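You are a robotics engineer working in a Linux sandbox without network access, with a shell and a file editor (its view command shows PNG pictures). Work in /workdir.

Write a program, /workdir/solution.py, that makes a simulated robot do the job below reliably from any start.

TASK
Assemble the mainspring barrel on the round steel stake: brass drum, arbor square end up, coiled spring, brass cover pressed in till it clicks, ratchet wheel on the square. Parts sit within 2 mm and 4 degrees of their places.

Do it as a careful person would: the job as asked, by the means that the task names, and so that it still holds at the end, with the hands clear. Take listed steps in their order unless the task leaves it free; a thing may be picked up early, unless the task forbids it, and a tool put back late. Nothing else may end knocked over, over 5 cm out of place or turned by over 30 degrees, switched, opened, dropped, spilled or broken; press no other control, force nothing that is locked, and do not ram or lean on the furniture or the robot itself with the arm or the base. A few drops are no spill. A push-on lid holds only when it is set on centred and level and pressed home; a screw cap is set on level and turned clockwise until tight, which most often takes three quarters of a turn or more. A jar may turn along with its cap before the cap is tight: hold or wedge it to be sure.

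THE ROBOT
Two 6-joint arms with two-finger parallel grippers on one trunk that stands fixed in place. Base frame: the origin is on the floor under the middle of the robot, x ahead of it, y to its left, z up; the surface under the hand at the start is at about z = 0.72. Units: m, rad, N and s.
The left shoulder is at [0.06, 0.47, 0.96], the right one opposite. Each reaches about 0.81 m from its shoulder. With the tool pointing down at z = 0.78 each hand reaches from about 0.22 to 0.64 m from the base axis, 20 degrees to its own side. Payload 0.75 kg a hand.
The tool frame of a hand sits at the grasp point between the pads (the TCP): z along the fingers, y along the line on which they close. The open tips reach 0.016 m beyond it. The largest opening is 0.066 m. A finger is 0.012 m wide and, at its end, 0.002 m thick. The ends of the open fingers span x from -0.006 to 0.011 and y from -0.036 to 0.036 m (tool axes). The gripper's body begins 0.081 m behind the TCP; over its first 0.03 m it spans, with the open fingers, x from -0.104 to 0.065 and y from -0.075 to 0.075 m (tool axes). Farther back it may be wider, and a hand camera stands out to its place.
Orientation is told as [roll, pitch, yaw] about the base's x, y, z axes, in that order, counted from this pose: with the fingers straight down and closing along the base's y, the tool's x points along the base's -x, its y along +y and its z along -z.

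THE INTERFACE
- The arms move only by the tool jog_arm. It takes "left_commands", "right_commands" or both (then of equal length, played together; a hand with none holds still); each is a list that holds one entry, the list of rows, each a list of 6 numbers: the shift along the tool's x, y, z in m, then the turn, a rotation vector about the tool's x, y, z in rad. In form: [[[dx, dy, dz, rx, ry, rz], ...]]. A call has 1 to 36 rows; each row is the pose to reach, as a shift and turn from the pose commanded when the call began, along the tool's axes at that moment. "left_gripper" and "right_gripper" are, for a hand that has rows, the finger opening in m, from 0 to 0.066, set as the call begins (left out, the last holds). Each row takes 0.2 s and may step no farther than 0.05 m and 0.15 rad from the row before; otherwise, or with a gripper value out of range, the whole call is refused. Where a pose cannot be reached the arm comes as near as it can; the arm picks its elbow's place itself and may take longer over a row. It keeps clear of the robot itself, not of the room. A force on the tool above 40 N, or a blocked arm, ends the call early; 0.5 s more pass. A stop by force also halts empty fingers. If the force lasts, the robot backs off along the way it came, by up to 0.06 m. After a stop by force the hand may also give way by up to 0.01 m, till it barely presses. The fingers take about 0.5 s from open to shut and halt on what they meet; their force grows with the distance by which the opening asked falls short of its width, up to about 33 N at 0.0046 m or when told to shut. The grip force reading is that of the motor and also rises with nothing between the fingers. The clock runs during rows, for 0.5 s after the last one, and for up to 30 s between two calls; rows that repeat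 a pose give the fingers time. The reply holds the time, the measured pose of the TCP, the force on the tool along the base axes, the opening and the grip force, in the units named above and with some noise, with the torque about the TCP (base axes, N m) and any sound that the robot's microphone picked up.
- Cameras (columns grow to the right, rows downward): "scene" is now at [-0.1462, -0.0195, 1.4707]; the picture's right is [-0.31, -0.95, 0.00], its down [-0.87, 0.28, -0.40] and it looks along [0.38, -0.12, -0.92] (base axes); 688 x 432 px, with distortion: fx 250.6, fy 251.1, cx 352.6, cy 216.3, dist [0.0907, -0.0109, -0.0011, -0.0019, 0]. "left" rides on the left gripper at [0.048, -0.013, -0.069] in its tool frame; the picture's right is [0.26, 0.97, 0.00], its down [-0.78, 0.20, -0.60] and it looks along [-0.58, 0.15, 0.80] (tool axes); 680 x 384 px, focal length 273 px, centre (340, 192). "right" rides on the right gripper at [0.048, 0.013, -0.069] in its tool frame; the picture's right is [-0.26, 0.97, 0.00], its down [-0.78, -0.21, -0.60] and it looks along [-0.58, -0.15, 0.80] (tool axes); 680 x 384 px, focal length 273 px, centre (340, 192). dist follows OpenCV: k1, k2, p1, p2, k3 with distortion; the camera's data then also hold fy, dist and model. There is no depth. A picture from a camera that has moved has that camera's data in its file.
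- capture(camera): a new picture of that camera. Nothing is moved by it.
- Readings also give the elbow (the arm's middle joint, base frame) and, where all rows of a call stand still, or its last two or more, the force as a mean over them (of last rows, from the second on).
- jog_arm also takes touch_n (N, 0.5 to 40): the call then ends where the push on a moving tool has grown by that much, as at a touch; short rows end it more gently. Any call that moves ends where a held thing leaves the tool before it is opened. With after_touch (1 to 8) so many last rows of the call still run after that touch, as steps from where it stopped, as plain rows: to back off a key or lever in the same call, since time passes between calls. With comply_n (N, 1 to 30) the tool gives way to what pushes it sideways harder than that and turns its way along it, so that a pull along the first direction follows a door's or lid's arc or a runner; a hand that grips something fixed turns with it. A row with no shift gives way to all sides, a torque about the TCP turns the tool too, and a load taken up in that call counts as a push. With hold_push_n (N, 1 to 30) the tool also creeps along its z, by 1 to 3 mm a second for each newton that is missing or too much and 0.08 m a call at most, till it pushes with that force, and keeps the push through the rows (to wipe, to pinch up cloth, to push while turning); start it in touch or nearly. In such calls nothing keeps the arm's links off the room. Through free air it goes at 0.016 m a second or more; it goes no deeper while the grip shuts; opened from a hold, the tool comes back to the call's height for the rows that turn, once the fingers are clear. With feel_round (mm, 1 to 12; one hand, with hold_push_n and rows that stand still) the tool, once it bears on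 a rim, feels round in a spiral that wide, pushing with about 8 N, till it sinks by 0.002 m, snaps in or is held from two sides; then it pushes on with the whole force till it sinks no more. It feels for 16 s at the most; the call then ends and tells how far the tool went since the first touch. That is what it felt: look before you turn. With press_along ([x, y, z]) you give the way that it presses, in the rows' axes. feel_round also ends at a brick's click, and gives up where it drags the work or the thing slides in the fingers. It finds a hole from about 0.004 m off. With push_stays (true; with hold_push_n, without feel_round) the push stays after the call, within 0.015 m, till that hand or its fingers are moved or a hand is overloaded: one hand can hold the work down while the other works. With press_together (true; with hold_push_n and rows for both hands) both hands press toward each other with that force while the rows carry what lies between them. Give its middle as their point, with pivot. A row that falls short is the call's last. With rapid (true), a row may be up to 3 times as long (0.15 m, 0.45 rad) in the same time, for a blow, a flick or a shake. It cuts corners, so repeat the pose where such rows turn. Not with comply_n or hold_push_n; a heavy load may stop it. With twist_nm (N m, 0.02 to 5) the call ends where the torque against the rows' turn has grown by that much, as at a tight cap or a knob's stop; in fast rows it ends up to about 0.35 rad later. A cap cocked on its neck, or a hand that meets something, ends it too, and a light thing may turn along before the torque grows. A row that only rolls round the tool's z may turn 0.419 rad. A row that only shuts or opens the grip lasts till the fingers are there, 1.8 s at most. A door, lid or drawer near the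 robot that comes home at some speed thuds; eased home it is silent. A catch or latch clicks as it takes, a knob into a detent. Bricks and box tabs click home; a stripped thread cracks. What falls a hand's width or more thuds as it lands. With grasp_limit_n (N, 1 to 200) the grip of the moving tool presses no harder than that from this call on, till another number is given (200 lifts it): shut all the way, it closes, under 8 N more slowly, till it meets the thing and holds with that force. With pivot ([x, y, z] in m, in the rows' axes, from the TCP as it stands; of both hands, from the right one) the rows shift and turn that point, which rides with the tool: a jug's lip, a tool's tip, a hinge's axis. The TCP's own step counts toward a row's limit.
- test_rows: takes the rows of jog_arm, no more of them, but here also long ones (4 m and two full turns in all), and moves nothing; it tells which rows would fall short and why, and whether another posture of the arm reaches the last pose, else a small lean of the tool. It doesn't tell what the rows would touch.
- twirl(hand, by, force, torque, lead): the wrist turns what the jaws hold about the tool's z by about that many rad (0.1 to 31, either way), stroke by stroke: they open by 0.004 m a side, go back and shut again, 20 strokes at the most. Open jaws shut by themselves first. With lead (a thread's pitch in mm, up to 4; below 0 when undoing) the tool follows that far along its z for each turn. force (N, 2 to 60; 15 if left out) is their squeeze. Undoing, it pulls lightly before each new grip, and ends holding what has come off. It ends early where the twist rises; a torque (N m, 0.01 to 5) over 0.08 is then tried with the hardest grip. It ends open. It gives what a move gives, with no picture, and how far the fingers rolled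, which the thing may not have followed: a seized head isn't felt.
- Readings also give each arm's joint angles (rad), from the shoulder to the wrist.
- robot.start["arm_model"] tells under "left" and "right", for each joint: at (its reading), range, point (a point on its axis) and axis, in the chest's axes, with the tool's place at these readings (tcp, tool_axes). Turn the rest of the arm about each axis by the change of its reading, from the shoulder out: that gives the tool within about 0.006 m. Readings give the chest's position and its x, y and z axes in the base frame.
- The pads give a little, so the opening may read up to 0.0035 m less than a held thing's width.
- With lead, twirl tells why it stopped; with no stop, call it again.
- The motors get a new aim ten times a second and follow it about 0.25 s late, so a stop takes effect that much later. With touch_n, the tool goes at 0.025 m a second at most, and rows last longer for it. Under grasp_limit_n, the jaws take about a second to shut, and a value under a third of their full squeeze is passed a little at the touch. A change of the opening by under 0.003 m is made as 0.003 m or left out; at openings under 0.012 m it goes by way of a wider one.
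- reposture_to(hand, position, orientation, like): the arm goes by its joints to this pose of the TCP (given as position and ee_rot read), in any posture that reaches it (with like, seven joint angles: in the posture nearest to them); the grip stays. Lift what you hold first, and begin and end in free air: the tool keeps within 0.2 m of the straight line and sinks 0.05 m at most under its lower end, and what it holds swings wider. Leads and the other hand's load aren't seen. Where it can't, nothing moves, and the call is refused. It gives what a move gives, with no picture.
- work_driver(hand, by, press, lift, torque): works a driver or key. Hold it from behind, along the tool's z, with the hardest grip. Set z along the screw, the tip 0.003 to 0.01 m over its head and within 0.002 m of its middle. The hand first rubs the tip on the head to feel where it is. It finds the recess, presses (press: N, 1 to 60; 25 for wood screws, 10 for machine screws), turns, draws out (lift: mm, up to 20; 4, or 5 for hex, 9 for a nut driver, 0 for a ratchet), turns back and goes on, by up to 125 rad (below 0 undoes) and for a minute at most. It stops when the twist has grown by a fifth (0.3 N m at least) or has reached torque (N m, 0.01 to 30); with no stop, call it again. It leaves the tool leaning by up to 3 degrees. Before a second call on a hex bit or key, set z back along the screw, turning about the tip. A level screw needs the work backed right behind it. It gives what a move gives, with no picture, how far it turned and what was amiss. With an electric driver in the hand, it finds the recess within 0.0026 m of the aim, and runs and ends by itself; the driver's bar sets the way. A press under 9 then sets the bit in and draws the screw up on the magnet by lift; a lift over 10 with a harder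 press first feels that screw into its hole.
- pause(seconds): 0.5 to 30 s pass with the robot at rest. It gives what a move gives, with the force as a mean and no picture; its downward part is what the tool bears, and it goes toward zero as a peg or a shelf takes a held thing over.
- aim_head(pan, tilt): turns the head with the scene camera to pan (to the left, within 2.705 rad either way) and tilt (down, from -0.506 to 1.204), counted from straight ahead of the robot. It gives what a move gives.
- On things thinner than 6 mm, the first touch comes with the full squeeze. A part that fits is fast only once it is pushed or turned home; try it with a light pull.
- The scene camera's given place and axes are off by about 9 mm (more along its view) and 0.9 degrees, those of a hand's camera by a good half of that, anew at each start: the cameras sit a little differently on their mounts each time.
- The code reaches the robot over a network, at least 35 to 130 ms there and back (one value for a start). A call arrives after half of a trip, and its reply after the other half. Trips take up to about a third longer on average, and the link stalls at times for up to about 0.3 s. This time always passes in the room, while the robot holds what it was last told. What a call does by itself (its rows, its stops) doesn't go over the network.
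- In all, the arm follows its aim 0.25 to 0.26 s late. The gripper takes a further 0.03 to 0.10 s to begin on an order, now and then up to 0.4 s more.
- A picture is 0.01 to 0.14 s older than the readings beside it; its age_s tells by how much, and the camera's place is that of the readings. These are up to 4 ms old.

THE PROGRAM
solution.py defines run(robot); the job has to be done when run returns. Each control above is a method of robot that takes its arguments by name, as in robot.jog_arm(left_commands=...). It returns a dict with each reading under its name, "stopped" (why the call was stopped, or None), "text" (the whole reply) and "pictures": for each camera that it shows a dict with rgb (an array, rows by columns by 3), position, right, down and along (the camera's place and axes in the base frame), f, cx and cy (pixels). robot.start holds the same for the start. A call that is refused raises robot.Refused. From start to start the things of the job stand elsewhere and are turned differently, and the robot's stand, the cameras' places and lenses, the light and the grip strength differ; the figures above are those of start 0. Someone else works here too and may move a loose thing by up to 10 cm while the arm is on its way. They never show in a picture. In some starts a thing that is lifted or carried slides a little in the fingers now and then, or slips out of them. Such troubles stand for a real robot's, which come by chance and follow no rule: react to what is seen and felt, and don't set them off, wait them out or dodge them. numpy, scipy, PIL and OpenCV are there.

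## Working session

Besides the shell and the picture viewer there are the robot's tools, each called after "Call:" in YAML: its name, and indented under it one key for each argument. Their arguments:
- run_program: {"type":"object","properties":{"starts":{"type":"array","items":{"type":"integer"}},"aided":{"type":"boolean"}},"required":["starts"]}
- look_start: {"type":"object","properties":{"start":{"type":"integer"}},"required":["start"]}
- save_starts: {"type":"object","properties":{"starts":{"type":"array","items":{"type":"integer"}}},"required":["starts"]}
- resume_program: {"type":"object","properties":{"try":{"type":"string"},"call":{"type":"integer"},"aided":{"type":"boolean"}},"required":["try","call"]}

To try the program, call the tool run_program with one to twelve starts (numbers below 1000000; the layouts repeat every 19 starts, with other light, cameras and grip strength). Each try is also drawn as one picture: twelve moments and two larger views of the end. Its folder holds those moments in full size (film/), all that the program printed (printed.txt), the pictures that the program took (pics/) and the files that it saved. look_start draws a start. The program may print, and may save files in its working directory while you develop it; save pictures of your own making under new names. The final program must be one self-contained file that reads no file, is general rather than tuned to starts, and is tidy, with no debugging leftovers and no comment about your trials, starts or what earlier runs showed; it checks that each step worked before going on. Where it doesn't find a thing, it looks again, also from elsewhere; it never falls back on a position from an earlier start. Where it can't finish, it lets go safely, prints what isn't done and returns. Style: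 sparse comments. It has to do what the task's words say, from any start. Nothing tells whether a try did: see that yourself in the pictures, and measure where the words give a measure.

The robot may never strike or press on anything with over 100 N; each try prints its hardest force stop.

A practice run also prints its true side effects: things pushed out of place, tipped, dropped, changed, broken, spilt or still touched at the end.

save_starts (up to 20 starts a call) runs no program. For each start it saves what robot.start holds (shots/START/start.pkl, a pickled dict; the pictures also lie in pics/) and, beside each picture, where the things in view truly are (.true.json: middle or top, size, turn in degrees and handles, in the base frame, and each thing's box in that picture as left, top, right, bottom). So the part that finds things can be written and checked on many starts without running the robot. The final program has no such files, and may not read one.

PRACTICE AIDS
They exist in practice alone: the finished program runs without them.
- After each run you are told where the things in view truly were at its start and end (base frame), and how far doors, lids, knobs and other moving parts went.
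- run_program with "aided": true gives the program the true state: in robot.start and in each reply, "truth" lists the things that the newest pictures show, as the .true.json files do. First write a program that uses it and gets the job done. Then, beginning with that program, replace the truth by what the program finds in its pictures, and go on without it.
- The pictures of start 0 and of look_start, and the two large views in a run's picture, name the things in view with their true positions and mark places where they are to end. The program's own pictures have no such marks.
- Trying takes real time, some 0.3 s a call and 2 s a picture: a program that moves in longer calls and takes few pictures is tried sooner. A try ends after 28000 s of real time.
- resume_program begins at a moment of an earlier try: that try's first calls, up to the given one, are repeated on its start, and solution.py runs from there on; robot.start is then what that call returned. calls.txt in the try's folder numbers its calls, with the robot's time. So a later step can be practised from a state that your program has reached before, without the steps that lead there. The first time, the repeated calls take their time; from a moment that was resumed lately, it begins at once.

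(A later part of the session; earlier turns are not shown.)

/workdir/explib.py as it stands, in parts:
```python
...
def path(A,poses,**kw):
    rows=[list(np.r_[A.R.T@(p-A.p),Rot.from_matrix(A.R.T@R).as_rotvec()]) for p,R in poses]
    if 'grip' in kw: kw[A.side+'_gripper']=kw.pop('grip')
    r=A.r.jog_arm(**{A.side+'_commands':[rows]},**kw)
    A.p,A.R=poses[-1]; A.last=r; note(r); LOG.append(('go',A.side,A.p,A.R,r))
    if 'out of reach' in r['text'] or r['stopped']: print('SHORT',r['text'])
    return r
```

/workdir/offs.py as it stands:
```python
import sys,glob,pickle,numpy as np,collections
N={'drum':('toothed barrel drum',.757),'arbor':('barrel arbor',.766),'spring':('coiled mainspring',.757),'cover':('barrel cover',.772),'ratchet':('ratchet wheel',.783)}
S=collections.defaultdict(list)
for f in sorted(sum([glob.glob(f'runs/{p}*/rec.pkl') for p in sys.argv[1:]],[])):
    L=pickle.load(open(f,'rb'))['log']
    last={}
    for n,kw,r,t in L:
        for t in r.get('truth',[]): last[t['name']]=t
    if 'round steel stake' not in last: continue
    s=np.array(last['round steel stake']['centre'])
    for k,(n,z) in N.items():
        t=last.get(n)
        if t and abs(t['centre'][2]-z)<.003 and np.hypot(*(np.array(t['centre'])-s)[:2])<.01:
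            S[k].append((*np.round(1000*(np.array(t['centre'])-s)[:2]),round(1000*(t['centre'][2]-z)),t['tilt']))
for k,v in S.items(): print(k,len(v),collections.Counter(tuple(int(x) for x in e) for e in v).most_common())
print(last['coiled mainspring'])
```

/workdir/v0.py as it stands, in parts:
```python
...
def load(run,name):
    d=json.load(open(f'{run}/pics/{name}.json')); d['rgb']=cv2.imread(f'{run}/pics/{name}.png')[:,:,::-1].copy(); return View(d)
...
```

Call:
run_program:
  starts: [174,175,176,177,178,179,180,181,182,183,184,185]
  aided: true

```text
start 174: the program ran to its end; ended at 523 s after 327 calls; force stops 0; side effects: none; picture: runs/046_start174/film.png
truly, at the start (base frame, m): toothed barrel drum middle [0.292, 0.165, 0.731], turned 74.0 degrees; barrel arbor middle [0.341, 0.284, 0.758], turned -65.0 degrees; coiled mainspring middle [0.337, -0.02, 0.727], turned 67.0 degrees; ratchet wheel middle [0.455, -0.07, 0.726], turned 89.0 degrees; barrel cover middle [0.461, -0.194, 0.725], turned 161.0 degrees; round steel stake middle [0.42, 0.1, 0.735], turned -90.0 degrees; arbor block middle [0.341, 0.284, 0.731], turned -65.0 degrees; solder reel middle [0.545, 0.205, 0.732], turned 90.0 degrees; socket switch middle [0.578, 0.084, 0.751], turned to -12.0 degrees (shut -12.0, open 12.0); steel parts tray middle [0.56, 0.325, 0.729], turned 92.0 degrees; soldering iron rest middle [0.67, 0.23, 0.736], turned 90.0 degrees
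truly, at the end (base frame, m): toothed barrel drum middle [0.42, 0.1, 0.757], turned 75.0 degrees; barrel arbor middle [0.42, 0.1, 0.766], turned -79.0 degrees; ratchet wheel middle [0.42, 0.099, 0.783], turned 101.0 degrees; barrel cover middle [0.42, 0.1, 0.772], turned -69.0 degrees; tub lid middle [0.538, -0.625, 0.756], turned 90.0 degrees; black screw tub middle [0.538, -0.625, 0.739], turned 90.0 degrees; arbor block middle [0.341, 0.284, 0.731], turned -65.0 degrees; steel parts tray middle [0.56, 0.325, 0.729], turned 92.0 degrees; solder reel middle [0.545, 0.205, 0.732], turned 90.0 degrees
truly, parts that move: socket switch turns from -12 (shut) to 12 (open) degrees: -12 at the start, -12 to -12 on the way, -12 at the end; lighter button slides from 0 (shut) to 4 (open) mm: -0 at the start, -0 to -0 on the way, -0 at the end
trouble: the cover was not found
The barrel is assembled.

start 175: the program ran to its end; ended at 628 s after 409 calls; force stops 0; side effects: none; picture: runs/046_start175/film.png
truly, at the start (base frame, m): toothed barrel drum middle [0.484, 0.101, 0.731], turned -149.0 degrees; barrel arbor middle [0.389, 0.21, 0.758], turned -125.0 degrees; coiled mainspring middle [0.522, -0.296, 0.727], turned 107.0 degrees; ratchet wheel middle [0.435, -0.112, 0.726], turned -153.0 degrees; barrel cover middle [0.375, 0.092, 0.725], turned 21.0 degrees; arbor block middle [0.389, 0.21, 0.731], turned -125.0 degrees; round steel stake middle [0.47, 0.0, 0.735], turned -90.0 degrees; solder reel middle [0.595, 0.105, 0.732], turned 90.0 degrees; steel parts tray middle [0.61, 0.225, 0.729], turned 92.0 degrees; socket switch middle [0.628, -0.016, 0.751], turned to -12.0 degrees (shut -12.0, open 12.0)
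truly, at the end (base frame, m): toothed barrel drum middle [0.47, 0.0, 0.757], turned -22.0 degrees; barrel arbor middle [0.47, -0.001, 0.766], turned -146.0 degrees; ratchet wheel middle [0.47, 0.0, 0.783], turned 34.0 degrees; barrel cover middle [0.47, 0.0, 0.772], turned 75.0 degrees; tub lid middle [0.588, -0.725, 0.756], turned 90.0 degrees; black screw tub middle [0.588, -0.725, 0.739], turned 90.0 degrees; arbor block middle [0.389, 0.21, 0.731], turned -125.0 degrees
truly, parts that move: socket switch turns from -12 (shut) to 12 (open) degrees: -12 at the start, -12 to -12 on the way, -12 at the end
trouble: the cover has slid to the very tips of the fingers
trouble: the left arm stopped short: stopped in row 7 (left hand): the held thi
The barrel is assembled.

start 176: the program ran to its end; ended at 365 s after 250 calls; force stops 0; side effects: none; picture: runs/046_start176/film.png
truly, at the start (base frame, m): toothed barrel drum middle [0.572, 0.211, 0.731], turned -91.0 degrees; barrel arbor middle [0.474, 0.266, 0.758], turned -71.0 degrees; coiled mainspring middle [0.371, 0.166, 0.727], turned 38.0 degrees; ratchet wheel middle [0.505, -0.018, 0.726], turned -178.0 degrees; barrel cover middle [0.412, -0.05, 0.725], turned -31.0 degrees; arbor block middle [0.474, 0.266, 0.731], turned -71.0 degrees; round steel stake middle [0.52, 0.1, 0.735], turned -90.0 degrees; solder reel middle [0.645, 0.205, 0.732], turned 90.0 degrees; steel parts tray middle [0.66, 0.325, 0.729], turned 92.0 degrees
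truly, at the end (base frame, m): toothed barrel drum middle [0.521, 0.1, 0.757], turned -99.0 degrees; barrel arbor middle [0.521, 0.1, 0.766], turned -100.0 degrees; ratchet wheel middle [0.521, 0.1, 0.783], turned 170.0 degrees; barrel cover middle [0.521, 0.1, 0.772], turned 0.0 degrees; tub lid middle [0.638, -0.625, 0.756], turned 90.0 degrees; black screw tub middle [0.638, -0.625, 0.739], turned 90.0 degrees; arbor block middle [0.473, 0.266, 0.731], turned -71.0 degrees; steel parts tray middle [0.66, 0.325, 0.729], turned 92.0 degrees
truly, parts that move: socket switch turns from -12 (shut) to 12 (open) degrees: -12 at the start, -12 to -12 on the way, -12 at the end; lighter button slides from 0 (shut) to 4 (open) mm: -0 at the start, -0 to -0 on the way, -0 at the end
The barrel is assembled.

start 177: the program ran to its end; ended at 601 s after 372 calls; force stops 0; side effects: none; picture: runs/046_start177/film.png
truly, at the start (base frame, m): toothed barrel drum middle [0.532, -0.175, 0.731], turned -22.0 degrees; barrel arbor middle [0.52, 0.19, 0.758], turned -85.0 degrees; coiled mainspring middle [0.437, 0.216, 0.727], turned -9.0 degrees; ratchet wheel middle [0.413, -0.259, 0.726], turned -69.0 degrees; barrel cover middle [0.429, -0.117, 0.725], turned -88.0 degrees; arbor block middle [0.52, 0.19, 0.731], turned -85.0 degrees; round steel stake middle [0.52, 0.0, 0.735], turned -90.0 degrees; solder reel middle [0.645, 0.105, 0.732], turned 90.0 degrees; steel parts tray middle [0.66, 0.225, 0.729], turned 92.0 degrees; socket switch middle [0.678, -0.015, 0.751], turned to -12.0 degrees (shut -12.0, open 12.0)
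truly, at the end (base frame, m): toothed barrel drum middle [0.518, 0.003, 0.757], turned 113.0 degrees; barrel arbor middle [0.518, 0.003, 0.766], turned -55.0 degrees; ratchet wheel middle [0.518, 0.003, 0.783], turned -55.0 degrees; barrel cover middle [0.518, 0.003, 0.772], turned -108.0 degrees; tub lid middle [0.638, -0.725, 0.756], turned 90.0 degrees; black screw tub middle [0.638, -0.725, 0.739], turned 90.0 degrees
truly, parts that move: socket switch turns from -12 (shut) to 12 (open) degrees: -12 at the start, -12 to -12 on the way, -12 at the end; red power button slides from 0 (shut) to 3 (open) mm: -0 at the start, -0 to -0 on the way, -0 at the end
The barrel is assembled.

start 178: the program ran to its end; ended at 411 s after 315 calls; force stops 0; side effects: none; picture: runs/046_start178/film.png
truly, at the start (base frame, m): toothed barrel drum middle [0.319, 0.261, 0.731], turned -142.0 degrees; barrel arbor middle [0.256, 0.385, 0.758], turned -90.0 degrees; coiled mainspring middle [0.29, -0.115, 0.727], turned -94.0 degrees; ratchet wheel middle [0.265, -0.03, 0.726], turned -122.0 degrees; barrel cover middle [0.279, 0.065, 0.725], turned 12.0 degrees; round steel stake middle [0.37, 0.15, 0.735], turned -90.0 degrees; arbor block middle [0.256, 0.385, 0.731], turned -90.0 degrees; steel parts tray middle [0.51, 0.375, 0.729], turned 92.0 degrees; solder reel middle [0.495, 0.255, 0.732], turned 90.0 degrees; socket switch middle [0.528, 0.135, 0.751], turned to -12.0 degrees (shut -12.0, open 12.0); soldering iron rest middle [0.62, 0.28, 0.736], turned 90.0 degrees; lighter button middle [0.637, -0.012, 0.725], slid to -0.0 (shut 0.0, open 0.004)
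truly, at the end (base frame, m): 
truly, parts that move: socket switch turns from -12 (shut) to 12 (open) degrees: -12 at the start, -12 to -12 on the way, -12 at the end; lighter button slides from 0 (shut) to 4 (open) mm: -0 at the start, -0 to -0 on the way, -0 at the end
trouble: the left arm stopped short: stopped in row 5 (left hand): the held thi
trouble: the left arm stopped short: stopped in row 6 (left hand): the held thi
trouble: the ratchet has slid to the very tips of the fingers
trouble: the left arm stopped short: stopped in row 9 (left hand): the held thi
The barrel is assembled.

start 179: the program ran to its end; ended at 600 s after 373 calls; force stops 0; side effects: none; picture: runs/046_start179/film.png
truly, at the start (base frame, m): toothed barrel drum middle [0.405, -0.102, 0.731], turned -18.0 degrees; barrel arbor middle [0.332, 0.2, 0.758], turned -58.0 degrees; coiled mainspring middle [0.426, 0.142, 0.727], turned 158.0 degrees; ratchet wheel middle [0.403, -0.264, 0.726], turned -107.0 degrees; barrel cover middle [0.301, 0.016, 0.725], turned 7.0 degrees; round steel stake middle [0.42, 0.0, 0.735], turned -90.0 degrees; arbor block middle [0.332, 0.2, 0.731], turned -58.0 degrees; socket switch middle [0.578, -0.016, 0.751], turned to -12.0 degrees (shut -12.0, open 12.0); solder reel middle [0.545, 0.105, 0.732], turned 90.0 degrees; lighter button middle [0.687, -0.162, 0.725], slid to -0.0 (shut 0.0, open 0.004); steel parts tray middle [0.56, 0.225, 0.729], turned 92.0 degrees; orange lighter middle [0.723, -0.164, 0.725], turned -174.0 degrees
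truly, at the end (base frame, m): toothed barrel drum middle [0.421, -0.001, 0.757], turned -47.0 degrees; barrel arbor middle [0.421, -0.001, 0.766], turned -87.0 degrees; ratchet wheel middle [0.42, -0.001, 0.783], turned 3.0 degrees; barrel cover middle [0.421, -0.001, 0.772], turned -15.0 degrees; tub lid middle [0.538, -0.725, 0.756], turned 90.0 degrees; black screw tub middle [0.538, -0.725, 0.739], turned 90.0 degrees; arbor block middle [0.332, 0.199, 0.731], turned -58.0 degrees; steel parts tray middle [0.56, 0.225, 0.729], turned 92.0 degrees
truly, parts that move: socket switch turns from -12 (shut) to 12 (open) degrees: -12 at the start, -12 to -12 on the way, -12 at the end; lighter button slides from 0 (shut) to 4 (open) mm: -0 at the start, -0 to -0 on the way, -0 at the end
trouble: the left arm stopped short: stopped in row 7 (left hand): the held thi
trouble: the drum has slid to the very tips of the fingers
The barrel is assembled.

start 180: the program ran to its end; ended at 394 s after 272 calls; force stops 0; side effects: none; picture: runs/046_start180/film.png
truly, at the start (base frame, m): toothed barrel drum middle [0.388, 0.16, 0.731], turned 172.0 degrees; barrel arbor middle [0.408, 0.286, 0.758], turned -106.0 degrees; coiled mainspring middle [0.307, 0.25, 0.727], turned -140.0 degrees; ratchet wheel middle [0.463, 0.139, 0.726], turned -51.0 degrees; barrel cover middle [0.399, -0.122, 0.725], turned -32.0 degrees; arbor block middle [0.408, 0.286, 0.731], turned -106.0 degrees; round steel stake middle [0.42, 0.05, 0.735], turned -90.0 degrees; steel parts tray middle [0.56, 0.275, 0.729], turned 92.0 degrees; socket switch middle [0.578, 0.035, 0.751], turned to -12.0 degrees (shut -12.0, open 12.0); solder reel middle [0.545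, 0.155, 0.732], turned 90.0 degrees; soldering iron rest middle [0.67, 0.18, 0.736], turned 90.0 degrees
truly, at the end (base frame, m): toothed barrel drum middle [0.421, 0.049, 0.757], turned 21.0 degrees; barrel arbor middle [0.421, 0.05, 0.766], turned -161.0 degrees; ratchet wheel middle [0.421, 0.049, 0.783], turned -71.0 degrees; barrel cover middle [0.421, 0.049, 0.772], turned -9.0 degrees; tub lid middle [0.538, -0.675, 0.756], turned 90.0 degrees; black screw tub middle [0.538, -0.675, 0.739], turned 90.0 degrees; arbor block middle [0.409, 0.285, 0.731], turned -105.0 degrees; steel parts tray middle [0.56, 0.275, 0.729], turned 92.0 degrees
truly, parts that move: socket switch turns from -12 (shut) to 12 (open) degrees: -12 at the start, -12 to -12 on the way, -12 at the end
The barrel is assembled.

start 181: the program ran to its end; ended at 675 s after 430 calls; force stops 0; side effects: none; picture: runs/046_start181/film.png
truly, at the start (base frame, m): toothed barrel drum middle [0.499, 0.107, 0.731], turned 75.0 degrees; barrel arbor middle [0.412, 0.192, 0.758], turned -80.0 degrees; coiled mainspring middle [0.48, -0.199, 0.727], turned 126.0 degrees; ratchet wheel middle [0.452, -0.096, 0.726], turned -6.0 degrees; barrel cover middle [0.573, -0.094, 0.725], turned 116.0 degrees; arbor block middle [0.412, 0.192, 0.731], turned -80.0 degrees; round steel stake middle [0.52, 0.0, 0.735], turned -90.0 degrees; socket switch middle [0.678, -0.016, 0.751], turned to -12.0 degrees (shut -12.0, open 12.0); solder reel middle [0.645, 0.105, 0.732], turned 90.0 degrees
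truly, at the end (base frame, m): toothed barrel drum middle [0.519, 0.001, 0.757], turned 39.0 degrees; barrel arbor middle [0.519, 0.001, 0.766], turned -138.0 degrees; ratchet wheel middle [0.519, 0.001, 0.783], turned 41.0 degrees; barrel cover middle [0.519, 0.001, 0.772], turned 92.0 degrees; tub lid middle [0.638, -0.725, 0.756], turned 90.0 degrees; black screw tub middle [0.638, -0.725, 0.739], turned 90.0 degrees; arbor block middle [0.412, 0.19, 0.731], turned -80.0 degrees
truly, parts that move: socket switch turns from -12 (shut) to 12 (open) degrees: -12 at the start, -12 to -12 on the way, -12 at the end; red power button slides from 0 (shut) to 3 (open) mm: -0 at the start, -0 to -0 on the way, -0 at the end; meter dial turns from 0 (shut) to -100 (open) degrees: -0 at the start, -0 to -0 on the way, -0 at the end; lighter button slides from 0 (shut) to 4 (open) mm: -0 at the start, -0 to -0 on the way, -0 at the end
trouble: the cover was not found
trouble: no pose of the hand reaches there
trouble: the cover has slid to the very tips of the fingers
The barrel is assembled.

start 182: the program ran to its end; ended at 501 s after 313 calls; force stops 0; side effects: none; picture: runs/046_start182/film.png
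truly, at the start (base frame, m): toothed barrel drum middle [0.412, -0.155, 0.731], turned -86.0 degrees; barrel arbor middle [0.439, 0.205, 0.758], turned -63.0 degrees; coiled mainspring middle [0.533, -0.224, 0.727], turned -110.0 degrees; ratchet wheel middle [0.427, 0.081, 0.726], turned -169.0 degrees; barrel cover middle [0.333, 0.057, 0.725], turned 35.0 degrees; round steel stake middle [0.47, 0.0, 0.735], turned -90.0 degrees; arbor block middle [0.439, 0.205, 0.731], turned -63.0 degrees; socket switch middle [0.628, -0.016, 0.751], turned to -12.0 degrees (shut -12.0, open 12.0)
truly, at the end (base frame, m): toothed barrel drum middle [0.471, 0.0, 0.757], turned -130.0 degrees; barrel arbor middle [0.471, 0.0, 0.766], turned -109.0 degrees; ratchet wheel middle [0.471, 0.0, 0.783], turned 161.0 degrees; barrel cover middle [0.471, 0.0, 0.772], turned -17.0 degrees; tub lid middle [0.588, -0.725, 0.756], turned 90.0 degrees; black screw tub middle [0.588, -0.725, 0.739], turned 90.0 degrees; arbor block middle [0.441, 0.202, 0.731], turned -63.0 degrees
truly, parts that move: socket switch turns from -12 (shut) to 12 (open) degrees: -12 at the start, -12 to -12 on the way, -12 at the end; meter dial turns from 0 (shut) to -100 (open) degrees: -0 at the start, -0 to -0 on the way, -0 at the end; lighter button slides from 0 (shut) to 4 (open) mm: -0 at the start, -0 to -0 on the way, -0 at the end
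The barrel is assembled.

start 183: the program ran to its end; ended at 552 s after 359 calls; force stops 0; side effects: none; picture: runs/046_start183/film.png
truly, at the start (base frame, m): toothed barrel drum middle [0.354, 0.185, 0.731], turned 99.0 degrees; barrel arbor middle [0.459, 0.233, 0.758], turned -112.0 degrees; coiled mainspring middle [0.34, -0.21, 0.727], turned -140.0 degrees; ratchet wheel middle [0.377, -0.052, 0.726], turned -147.0 degrees; barrel cover middle [0.523, -0.121, 0.725], turned -101.0 degrees; arbor block middle [0.459, 0.233, 0.731], turned -112.0 degrees; round steel stake middle [0.47, 0.05, 0.735], turned -90.0 degrees; solder reel middle [0.595, 0.155, 0.732], turned 90.0 degrees; steel parts tray middle [0.61, 0.275, 0.729], turned 92.0 degrees; socket switch middle [0.628, 0.034, 0.751], turned to -12.0 degrees (shut -12.0, open 12.0); soldering iron rest middle [0.72, 0.18, 0.736], turned 90.0 degrees
truly, at the end (base frame, m): toothed barrel drum middle [0.47, 0.049, 0.757], turned 50.0 degrees; barrel arbor middle [0.47, 0.049, 0.766], turned -148.0 degrees; ratchet wheel middle [0.47, 0.05, 0.783], turned 122.0 degrees; barrel cover middle [0.47, 0.049, 0.772], turned -105.0 degrees; tub lid middle [0.588, -0.675, 0.756], turned 90.0 degrees; black screw tub middle [0.588, -0.675, 0.739], turned 90.0 degrees; arbor block middle [0.458, 0.234, 0.731], turned -112.0 degrees; steel parts tray middle [0.61, 0.275, 0.729], turned 92.0 degrees
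truly, parts that move: socket switch turns from -12 (shut) to 12 (open) degrees: -12 at the start, -12 to -12 on the way, -12 at the end; meter dial turns from 0 (shut) to -100 (open) degrees: -0 at the start, -0 to -0 on the way, -0 at the end
trouble: the right arm stopped short: stopped in row 1 (right hand): the held t
trouble: the fingers did not get to the spring
The barrel is assembled.

start 184: the program ran to its end; ended at 516 s after 343 calls; force stops 0; side effects: none; picture: runs/046_start184/film.png
truly, at the start (base frame, m): toothed barrel drum middle [0.315, 0.049, 0.731], turned -21.0 degrees; barrel arbor middle [0.351, 0.236, 0.758], turned -69.0 degrees; coiled mainspring middle [0.427, 0.146, 0.727], turned 159.0 degrees; ratchet wheel middle [0.362, -0.138, 0.726], turned -29.0 degrees; barrel cover middle [0.467, -0.107, 0.725], turned -50.0 degrees; arbor block middle [0.351, 0.236, 0.731], turned -69.0 degrees; steel parts tray middle [0.56, 0.275, 0.729], turned 92.0 degrees; solder reel middle [0.545, 0.155, 0.732], turned 90.0 degrees; round steel stake middle [0.42, 0.05, 0.735], turned -90.0 degrees; socket switch middle [0.578, 0.034, 0.751], turned to -12.0 degrees (shut -12.0, open 12.0); soldering iron rest middle [0.67, 0.18, 0.736], turned 90.0 degrees
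truly, at the end (base frame, m): toothed barrel drum middle [0.42, 0.049, 0.757], turned 14.0 degrees; barrel arbor middle [0.42, 0.05, 0.766], turned -44.0 degrees; ratchet wheel middle [0.42, 0.049, 0.783], turned 46.0 degrees; barrel cover middle [0.42, 0.049, 0.772], turned 178.0 degrees; tub lid middle [0.538, -0.675, 0.756], turned 90.0 degrees; black screw tub middle [0.538, -0.675, 0.739], turned 90.0 degrees; arbor block middle [0.35, 0.237, 0.731], turned -69.0 degrees; steel parts tray middle [0.56, 0.275, 0.729], turned 92.0 degrees
truly, parts that move: socket switch turns from -12 (shut) to 12 (open) degrees: -12 at the start, -12 to -12 on the way, -12 at the end; lighter button slides from 0 (shut) to 4 (open) mm: -0 at the start, -0 to -0 on the way, -0 at the end
trouble: the left arm stopped short: stopped in row 5 (left hand): the held thi
trouble: the left arm stopped short: stopped in row 5 (left hand): the held thi
The barrel is assembled.

start 185: the program ran to its end; ended at 490 s after 327 calls; force stops 0; side effects: none; picture: runs/046_start185/film.png
truly, at the start (base frame, m): toothed barrel drum middle [0.422, 0.16, 0.731], turned -137.0 degrees; barrel arbor middle [0.46, 0.276, 0.758], turned -86.0 degrees; coiled mainspring middle [0.525, 0.171, 0.727], turned 34.0 degrees; ratchet wheel middle [0.48, -0.036, 0.726], turned 87.0 degrees; barrel cover middle [0.421, -0.181, 0.725], turned -55.0 degrees; arbor block middle [0.46, 0.276, 0.731], turned -86.0 degrees; round steel stake middle [0.52, 0.05, 0.735], turned -90.0 degrees; steel parts tray middle [0.66, 0.275, 0.729], turned 92.0 degrees; solder reel middle [0.645, 0.155, 0.732], turned 90.0 degrees; socket switch middle [0.678, 0.034, 0.751],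 turned to -12.0 degrees (shut -12.0, open 12.0)
truly, at the end (base frame, m): toothed barrel drum middle [0.521, 0.049, 0.757], turned -174.0 degrees; barrel arbor middle [0.521, 0.05, 0.766], turned -136.0 degrees; ratchet wheel middle [0.521, 0.05, 0.783], turned 44.0 degrees; barrel cover middle [0.521, 0.049, 0.772], turned 57.0 degrees; arbor block middle [0.459, 0.277, 0.731], turned -86.0 degrees; tub lid middle [0.638, -0.675, 0.756], turned 90.0 degrees; black screw tub middle [0.638, -0.675, 0.739], turned 90.0 degrees
truly, parts that move: socket switch turns from -12 (shut) to 12 (open) degrees: -12 at the start, -12 to -12 on the way, -12 at the end
trouble: the cover has slid to the very tips of the fingers
The barrel is assembled.
```

```bash
cd /workdir; python3 offs.py 046 2>/dev/null | tail -30; grep -l "LINE CUT" runs/046*/* 2>/dev/null; ls runs/046_start181; cat lg.sh
```

```text
drum 12 [((1, -1, 0, 0), 3), ((-1, 1, 0, 0), 2), ((1, 0, 0, 0), 2), ((0, -1, 0, 0), 2), ((0, 0, 0, 0), 1), ((-1, 0, 0, 0), 1), ((0, 1, 0, 0), 1)]
arbor 12 [((1, 0, 0, 1), 3), ((0, 0, 0, 0), 2), ((-1, 0, 0, 0), 1), ((-1, 1, 0, 0), 1), ((1, 0, 0, 0), 1), ((1, -1, 0, 1), 1), ((-1, 0, 0, 1), 1), ((0, 1, 0, 1), 1), ((0, -1, 0, 0), 1)]
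spring 12 [((1, 0, 0, 0), 4), ((1, -1, 0, 0), 2), ((-1, 0, 0, 0), 2), ((-1, 1, 0, 0), 1), ((0, 0, 0, 0), 1), ((0, 1, 0, 0), 1), ((0, -1, 0, 0), 1)]
cover 12 [((1, -1, 0, 0), 3), ((-1, 1, 0, 0), 2), ((1, 0, 0, 0), 2), ((0, -1, 0, 0), 2), ((0, 0, 0, 0), 1), ((-1, 0, 0, 0), 1), ((0, 1, 0, 0), 1)]
ratchet 11 [((0, -1, 0, 0), 3), ((-1, 1, 0, 0), 2), ((1, 0, 0, 0), 2), ((1, -1, 0, 0), 1), ((-1, 0, 0, 0), 1), ((0, 1, 0, 0), 1), ((0, 0, 0, 0), 1)]
{'name': 'coiled mainspring', 'centre': [0.521, 0.05, 0.757], 'size': [0.042, 0.042, 0.015], 'yaw': 7.0, 'tilt': 0, 'foot_top_z': [0.749, 0.764]}
runs/046_start175/log.txt
runs/046_start179/log.txt
calls.txt
ck_arbor_61.pkl
ck_cover_183.pkl
ck_drum_22.pkl
ck_ratchet_339.pkl
ck_spring_103.pkl
film
film.png
fits.png
log.txt
pics
printed.txt
rec.pkl
solution.py
#!/bin/bash
# lg.sh run [from-pattern] : condensed log
grep -v "  trim \[\|  sink" /workdir/runs/$1/log.txt | sed -n "/${2:-.}/,\$p" | grep -v "^ *File\|^    \|Traceback\|^$" | cut -c1-${3:-170}
```

View /workdir/runs/046_start178/film.png

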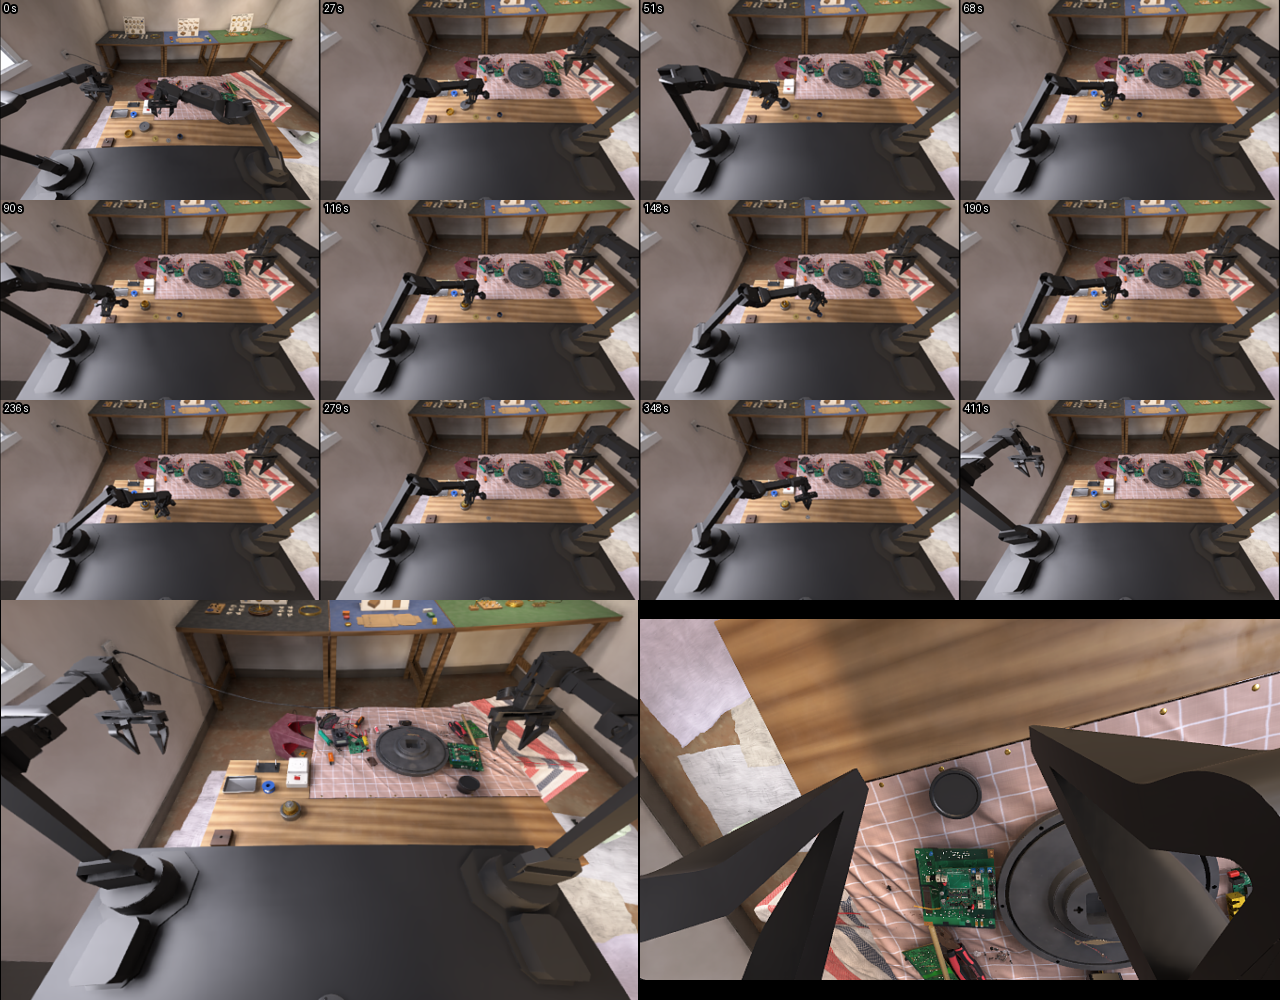

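```bash
cd /workdir; for s in 175 179; do echo == $s; grep -v "  trim \[\|  sink" runs/046_start$s/log.txt | grep -B5 -A5 "LINE CUT" | cut -c1-190; done; echo; echo == 181;  ./lg.sh 046_start181 "===== cover" 170 | head -70
```

```text
== 175
 15 yaw left 3.27 cost 0.25 [1.0 1.0 0.9 -0.5 1.0 -1.8]
 17 refind stake 1.53 False d [1.6 -15.1 2.2] sag [1.4 -1.6 0.7] at [468.9 -5.3 722.2]
 18 yaw left 3.27 cost -0.37 [1.0 1.1 0.8 -0.5 1.1 -1.8]
 20 refind stake 1.64 False d [-0.1 -0.7 0.4] sag [1.7 -2.3 0.8] at [468.8 -6.0 722.6]
 22 refind stake 1.49 False d [-0.3 1.0 -0.1] sag [1.5 -1.7 0.8] at [468.4 -5.0 722.5]
 22 LINE CUT 1.00 [1.0 1.3 0.3 -0.5 1.4 -2.0]
 24 refind stake 1.80 False d [1.3 0.4 -0.0] sag [2.5 -1.9 1.3] at [469.7 -4.7 722.5]
 24 yaw error 1.96
 24 ===== drum
 25 yaw left 0.92 cost 0.27 [0.5 1.1 1.0 0.6 1.2 1.2]
 28 refind drum 1.57 False d [6.7 4.2 -7.0] sag [-2.3 3.5 1.0] at [481.5 98.8 713.0]
== 179
 14 survey cover [300.9 35.9 720.0] 0.52 (array([301.,  16., 725.]), 0, 7.0)
 14 survey ratchet [401.9 -239.1 720.0] 0.45 (array([ 403., -264.,  726.]), 0, -107.0)
 15 yaw left 3.53 cost 0.23 [1.0 1.0 1.0 -0.5 1.1 -1.5]
 17 refind stake 1.85 False d [-2.1 -13.7 3.0] sag [2.4 -0.2 1.2] at [426.0 7.8 723.0]
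 19 refind stake 1.83 False d [0.0 -0.5 0.0] sag [2.6 -0.1 1.3] at [426.1 7.2 723.0]
 19 LINE CUT 1.00 [1.1 1.3 0.1 -0.5 1.7 -1.8]
 21 refind stake 2.05 False d [-2.7 -2.0 -1.6] sag [3.1 -0.0 1.5] at [423.3 5.2 721.5]
 21 yaw error -4.89
 21 ===== drum
 22 yaw left 1.70 cost 6.41 [1.0 1.0 1.1 0.3 0.5 2.5]
 25 refind drum 1.58 False d [5.3 -5.8 -3.4] sag [0.7 3.8 -5.6] at [407.4 -98.5 716.6]

== 181
183 ===== cover
186 yaw right 4.58 cost 0.27 [0.5 1.1 1.0 0.5 0.9 1.9]
188 refind cover 2.09 False d [14.4 -4.5 -0.2] sag [1.7 -0.3 0.9] at [574.1 -98.6 719.8]
189 yaw right 4.58 cost -0.70 [0.5 1.1 0.8 0.5 1.0 2.0]
191 refind cover 0.11 False d [-0.2 0.1 -3.3] sag [1.7 -0.3 0.9] at [573.9 -98.5 716.4]
191 TROUBLE Lost('the cover was not found')
196 survey cover [619.6 -106.0 720.0] 0.20 (array([ 640., -110.,  725.]), 0, 131.0)
197 yaw right 3.40 cost 1.43 [0.6 1.1 1.0 -0.4 0.6 -2.5]
200 refind cover 2.11 False d [23.5 -11.4 -5.9] sag [-0.9 2.1 -0.6] at [643.1 -117.5 714.1]
201 yaw right 3.80 cost 9.52 [0.5 1.2 0.8 0.1 0.6 3.0]
204 refind cover 2.09 False d [0.3 3.4 1.6] sag [1.1 2.3 0.6] at [643.4 -114.1 715.7]
204 TROUBLE Misfit('no pose of the hand reaches there')
205 yaw right 3.53 cost 8.06 [0.6 1.1 0.9 -0.1 0.6 -2.9]
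208 refind cover 2.10 False d [0.8 -1.9 -0.9] sag [0.0 2.9 0.0] at [644.2 -116.0 714.8]
209 yaw right 3.53 cost 6.46 [0.6 1.2 0.8 -0.2 0.6 -2.8]
211 refind cover 2.20 False d [0.1 -1.8 0.8] sag [0.3 2.9 0.2] at [644.3 -117.8 715.6]
213 refind cover 2.13 False d [-0.3 -0.2 -0.2] sag [0.5 2.3 0.3] at [644.0 -118.0 715.4]
219 grasp miss [-2.5 -0.2 0.8]
221 gripped 14.10 [4.2 2.4 6.0] 33.40
224 held cover 2.08 [4.1 1.6 6.3] tilt [-35.2 1.1] spin 153.25 w 14.10
224 spot [420.0 20.0 720.0]
225 yaw right 4.84 cost 1.15 [0.8 1.0 1.2 0.7 0.7 1.7]
238 opened -0.30
238 opened -0.30
238 opened -0.30
238 opened -0.30
242 yaw left 3.67 cost 1.90 [1.1 1.1 0.9 -0.6 1.2 -1.3]
244 refind cover 2.05 False d [-2.8 0.3 1.7] sag [-0.3 -2.5 2.5] at [418.0 22.2 724.1]
245 yaw left 3.67 cost 0.66 [1.1 1.1 0.9 -0.6 1.2 -1.3]
247 refind cover 2.13 False d [0.5 -1.2 -0.0] sag [-0.0 -2.1 2.7] at [418.5 21.0 724.1]
249 refind cover 1.97 False d [0.0 -0.3 -0.2] sag [0.2 -2.1 2.8] at [418.5 20.7 723.9]
257 grasp miss [-0.0 2.2 0.7]
259 gripped 15.00 [-1.2 -4.6 8.4] 33.10
262 held cover 2.05 [1.6 -1.5 8.1] tilt [-32.5 0.6] spin -130.85 w 15.00
262 TROUBLE Misfit('the cover has slid to the very tips of the fingers')
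262 spot [418.5 20.7 723.9]
263 yaw left 3.67 cost -0.93 [1.1 1.1 0.9 -0.6 1.2 -1.3]
275 opened -0.20
275 opened -0.20
275 opened -0.20
275 opened -0.20
278 yaw left 3.67 cost 0.21 [1.1 1.1 0.8 -0.6 1.3 -1.3]
280 refind cover 2.06 False d [-0.0 1.3 -0.3] sag [-0.3 -2.1 2.5] at [419.6 19.8 723.8]
281 yaw left 3.67 cost -0.90 [1.1 1.1 0.9 -0.6 1.2 -1.3]
283 refind cover 2.12 False d [-0.1 -1.9 0.1] sag [0.1 -2.0 2.8] at [419.4 17.9 723.9]
285 refind cover 1.94 False d [0.0 -0.0 -0.1] sag [0.5 -2.2 3.0] at [419.5 17.9 723.8]
291 grasp miss [-0.1 2.4 0.9]
293 gripped 15.00 [-0.1 -3.8 6.4] 33.20
296 held cover 2.05 [2.0 -1.8 6.1] tilt [-31.7 1.2] spin -131.37 w 15.00
297 yaw left 1.70 cost 0.30 [0.7 1.1 0.9 0.6 0.8 2.0]
300 held cover 1.68 [2.1 -2.0 5.9] tilt [-30.9 0.9] spin -131.48 w 15.00
300 refind stake 1.57 False d [-4.4 2.2 -6.4] sag [0.4 1.5 2.9] at [513.7 -0.8 712.5]
300   seat drum 2.32 [-0.1 0.2 25.9] tilt [0.0 0.0] spin -36.63 (array([520.,   0., 757.]), 0, 39.0)
300   seat arbor 1.77 [-0.3 0.3 17.7] tilt [0.6 -0.5] spin -55.95 (array([520.,   0., 766.]), 0, -142.0)
300   seat spring 1.37 [0.0 0.0 29.7] tilt [0.0 0.0] spin 0.06 (array([519.,  -1., 757.]), 0, -171.0)
302 held cover 1.81 [2.0 -2.1 5.8] tilt [-31.0 1.0] spin -131.49 w 15.00
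302 refind stake 1.22 False d [2.1 -0.1 1.5] sag [0.4 1.5 2.9] at [515.8 -0.9 714.0]
308   trim end [1.7 -0.7 6.5]
316 down [-0.1 -0.5 66.0] lag [2.8 8.7 15.9 -2.4 -6.6 -0.8] [-9.5, 7.4, 1.0]
325 end [0.8 -1.6 47.6] lag [2.2 0.4 -2.7 7.7 -1.9 -1.1] [-4.7, 2.4, 7.5]
326 press [0.9 -1.4 47.5] lag [3.0 -5.4 -8.8 10.6 -3.4 2.0] [2.8, -4.0, 9.9]
327 press [0.4 -0.8 47.5] lag [3.1 -12.4 -11.9 17.2 -4.6 -2.8] [-5.8, 2.2, 12.0]
328 press [0.5 -0.8 47.4] lag [3.3 -19.2 -14.3 25.5 -10.4 -4.5] [3.3, -4.8, 14.6]
329 press [0.1 -0.5 47.5] lag [4.6 -26.9 -16.9 28.8 -13.6 -3.6] [0.4, -3.2, 16.7]
330 press [-0.1 0.0 47.5] lag [5.5 -38.9 -9.2 35.0 -26.5 -4.2] [12.2, -13.6, 18.2]
331 press [-0.5 0.5 47.4] lag [5.1 -45.5 -12.5 43.2 -27.4 -8.8] [4.4, -9.3, 19.0]
332 press [-0.6 0.6 47.3] lag [6.4 -52.1 -16.2 46.7 -32.0 -6.5] [14.0, -16.0, 23.2]
333 TOLD ['heard: snap']
333 press [-1.1 1.7 46.2] lag [7.6 -57.2 -21.8 45.1 -31.0 -2.0] [14.4, -16.5, 23.8]
335 opened 0.10
```

```bash
cd /workdir; cat moved.py; python3 moved.py 03 04 2>/dev/null | tail -50; cat layouts.txt | head -30
```

```text
import sys,glob,pickle,numpy as np,re
for f in sorted(sum([glob.glob(f'runs/{p}*/rec.pkl') for p in sys.argv[1:]],[])):
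    R=pickle.load(open(f,'rb')); L=R['log']
    marks={}
    for l in open(f.replace('rec.pkl','log.txt')):
        w=l.split()
        if '=====' in l: marks[int(w[0])]=w[2]
    last=None; out=[]; part='-'; on=False
    for i,(n,kw,r,t) in enumerate(L):
        part=marks.get(i,part)
        T={t['name']:t for t in r.get('truth',[])}
        t=T.get('round steel stake')
        d=T.get('toothed barrel drum')
        if t is None and d and abs(d['centre'][2]-.757)<.0006: t=d
        if t:
            p=np.round(np.array(t['centre'][:2])*1000,1)
            if last is None: first=p
            elif np.abs(p-last).max()>0.4: out.append(f'{part[:3]}{i+1}:{p[0]-first[0]:.0f},{p[1]-first[1]:.0f}')
            last=p
    print(f.split('/')[1][4:],' '.join(out))
== 0 [0.3716, 0.1918, 1.0313] [0.3351, -0.1153, 0.9982] [-0.311, 1.161] [-0.0, -0.0001, 0.9599] [-0.1462 -0.0195  1.4707] (432, 688, 3) (384, 680, 3) 272.6 272.6 None
    toothed barrel drum [0.315, 0.176, 0.731] [0.06, 0.06, 0.023] 76.0 [0.72, 0.743]
    barrel arbor [0.405, 0.2, 0.758] [0.014, 0.014, 0.057] -85.0 [0.73, 0.787]
    coiled mainspring [0.44, 0.11, 0.727] [0.042, 0.042, 0.015] 66.0 [0.72, 0.735]
    ratchet wheel [0.32, -0.096, 0.726] [0.033, 0.033, 0.011] 10.0 [0.72, 0.731]
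    barrel cover [0.33, -0.326, 0.725] [0.047, 0.047, 0.011] 128.0 [0.72, 0.731]
    arbor block [0.405, 0.2, 0.731] [0.06, 0.06, 0.022] -85.0 [0.72, 0.742]
    round steel stake [0.42, 0.0, 0.735] [0.08, 0.08, 0.03] -90.0 [0.72, 0.75]
    solder reel [0.545, 0.105, 0.732] [0.052, 0.052, 0.024] 90.0 [0.72, 0.744]
    socket switch [0.578, -0.016, 0.751] None None None
    steel parts tray [0.56, 0.225, 0.729] [0.13, 0.09, 0.018] 92.0 [0.72, 0.738]
    soldering iron rest [0.67, 0.13, 0.736] [0.11, 0.06, 0.032] 90.0 [0.72, 0.752]
    lighter button [0.687, -0.162, 0.725] None None None
== 1 [0.4191, 0.2198, 0.9696] [0.3223, -0.1457, 1.0192] [0.232, 0.836] [-0.0, 0.0001, 0.96] [-0.1177  0.021   1.4906] (432, 688, 3) (384, 680, 3) 272.6 272.6 None
    toothed barrel drum [0.397, 0.131, 0.731] [0.06, 0.06, 0.023] 168.0 [0.72, 0.743]
    barrel arbor [0.456, 0.241, 0.758] [0.014, 0.014, 0.057] -87.0 [0.73, 0.787]
    coiled mainspring [0.334, -0.146, 0.727] [0.042, 0.042, 0.015] -38.0 [0.72, 0.735]
    ratchet wheel [0.33, -0.043, 0.726] [0.033, 0.033, 0.011] -90.0 [0.72, 0.731]
    barrel cover [0.494, -0.094, 0.725] [0.047, 0.047, 0.011] 62.0 [0.72, 0.731]
    arbor block [0.456, 0.241, 0.731] [0.06, 0.06, 0.022] -87.0 [0.72, 0.742]
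    steel parts tray [0.56, 0.225, 0.729] [0.13, 0.09, 0.018] 92.0 [0.72, 0.738]
    solder reel [0.545, 0.105, 0.732] [0.052, 0.052, 0.024] 90.0 [0.72, 0.744]
    round steel stake [0.42, 0.0, 0.735] [0.08, 0.08, 0.03] -90.0 [0.72, 0.75]
    socket switch [0.578, -0.016, 0.751] None None None
    soldering iron rest [0.67, 0.13, 0.736] [0.11, 0.06, 0.032] 90.0 [0.72, 0.752]
== 2 [0.4622, 0.3619, 0.9915] [0.4548, -0.7143, 0.9335] [0.023, 0.89] [-0.0, 0.0001, 0.96] [-0.1229  0.0018  1.4909] (432, 688, 3) (384, 680, 3) 272.6 272.6 None
    toothed barrel drum [0.417, 0.325, 0.731] [0.06, 0.06, 0.023] 115.0 [0.72, 0.743]
    barrel arbor [0.598, 0.337, 0.758] [0.014, 0.014, 0.057] -66.0 [0.73, 0.787]
    coiled mainspring [0.432, -0.082, 0.727] [0.042, 0.042, 0.015] 81.0 [0.72, 0.735]
    ratchet wheel [0.451, 0.053, 0.726] [0.033, 0.033, 0.011] 59.0 [0.72, 0.731]
```

```bash
cd /workdir; cat > tmp/pushed.py <<'EOF'
import sys,glob,pickle,numpy as np,re
sys.path.insert(0,'/workdir')
N={'toothed barrel drum':'drum','barrel arbor':'arbor','coiled mainspring':'spring','ratchet wheel':'ratchet','barrel cover':'cover','round steel stake':'stake','arbor block':'block'}
n=0
for f in sorted(glob.glob('runs/0[234]*/rec.pkl')):
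    if int(f.split('/')[1][:3]) in (35,36,37,38,40,41,42,43): continue
    try: R=pickle.load(open(f,'rb'))
    except Exception as e: continue
    L=R['log']; n+=1
    grips={}
    part=None
    for l in open(f.replace('rec.pkl','log.txt')):
        w=l.split()
        if '=====' in l: part=w[2]
        if len(w)>1 and w[1]=='gripped' and part not in grips: grips[part]=int(w[0])
    last={}
    for i,(nm,kw,r,t) in enumerate(L):
        for t in r.get('truth',[]):
            k=N.get(t['name'])
            if not k: continue
            p=np.array(t['centre'])*1000
            if k in last and np.linalg.norm(p-last[k])>15 and i<grips.get(k,999)-3:
                d=min(np.hypot(p[0]-60,p[1]-470),np.hypot(p[0]-60,p[1]+470))
                print(f.split('/')[1],k,'call',i,'grip',grips.get(k),last[k][:2].round(),'->',p.round(),'by %.0f'%np.linalg.norm(p-last[k]),'reach %.0f'%d)
            last[k]=p
print(n)
EOF
python3 tmp/pushed.py
```

```text
021_start42 drum call 25 grip 44 [484. 101.] -> [504. 187. 731.] by 88 reach 527
021_start44 drum call 26 grip 48 [ 532. -175.] -> [ 538. -271.  731.] by 96 reach 518
021_start51 drum call 25 grip 47 [315.  49.] -> [294. -47. 731.] by 98 reach 483
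021_start52 drum call 25 grip 44 [422. 160.] -> [469. 108. 731.] by 70 reach 546
022_start59 drum call 25 grip 44 [417. 325.] -> [471. 359. 731.] by 64 reach 426
022_start68 spring call 149 grip 167 [ 533. -224.] -> [ 593. -242.  727.] by 63 reach 580
023_start69 drum call 25 grip 44 [354. 185.] -> [402. 107. 731.] by 92 reach 499
023_start73 drum call 27 grip 46 [447. 207.] -> [441. 299. 731.] by 92 reach 418
023_start75 spring call 109 grip 129 [531. -96.] -> [ 485. -155.  727.] by 75 reach 529
025_start70 drum call 28 grip 47 [315.  49.] -> [294. 114. 731.] by 68 reach 426
025_start77 drum call 27 grip 46 [397. 131.] -> [350. 171. 731.] by 62 reach 417
025_start81 drum call 31 grip 51 [572. 211.] -> [566. 271. 731.] by 60 reach 544
025_start84 drum call 36 grip 56 [ 405. -102.] -> [ 461. -149.  731.] by 73 reach 514
027_start85 drum call 27 grip 47 [388. 160.] -> [338. 106. 731.] by 74 reach 458
027_start93 drum call 25 grip 44 [423. 205.] -> [389. 147. 731.] by 67 reach 461
027_start95 drum call 25 grip 44 [315. 176.] -> [260. 224. 731.] by 73 reach 317
027_start96 drum call 27 grip 49 [397. 131.] -> [388. 187. 731.] by 57 reach 433
033_start96 arbor call 4 grip 36 [451. 241.] -> [382.  34. 817.] by 218 reach 542
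033_start96 arbor call 6 grip 36 [382.  34.] -> [382.  34. 835.] by 18 reach 542
033_start96 arbor call 9 grip 36 [382.  33.] -> [461. 121. 839.] by 118 reach 532
033_start96 arbor call 10 grip 36 [461. 121.] -> [460. 122. 772.] by 67 reach 530
034_start124 drum call 27 grip 45 [499. 107.] -> [570. 175. 731.] by 98 reach 589
039_start139 drum call 28 grip 48 [ 532. -175.] -> [ 567. -118.  731.] by 67 reach 617
039_start143 drum call 27 grip 48 [499. 107.] -> [561. 109. 731.] by 62 reach 618
039_start146 drum call 25 grip 50 [315.  49.] -> [314. -31. 731.] by 80 reach 507
044_start153 spring call 111 grip 138 [ 334. -146.] -> [295. -95. 727.] by 64 reach 443
044_start155 drum call 27 grip 46 [292. 165.] -> [261. 231. 731.] by 73 reach 312
044_start160 drum call 34 grip 57 [ 405. -102.] -> [ 334. -128.  731.] by 76 reach 438
045_start165 cover call 238 grip 261 [ 467. -107.] -> [ 425. -146.  725.] by 57 reach 488
045_start169 drum call 27 grip 51 [423. 205.] -> [499. 223. 731.] by 78 reach 504
045_start173 spring call 111 grip 131 [432. -82.] -> [508. -60. 727.] by 79 reach 607
046_start174 cover call 153 grip 174 [ 461. -194.] -> [ 433. -264.  725.] by 75 reach 426
046_start181 cover call 189 grip 221 [573. -94.] -> [ 640. -110.  725.] by 69 reach 683
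122
```

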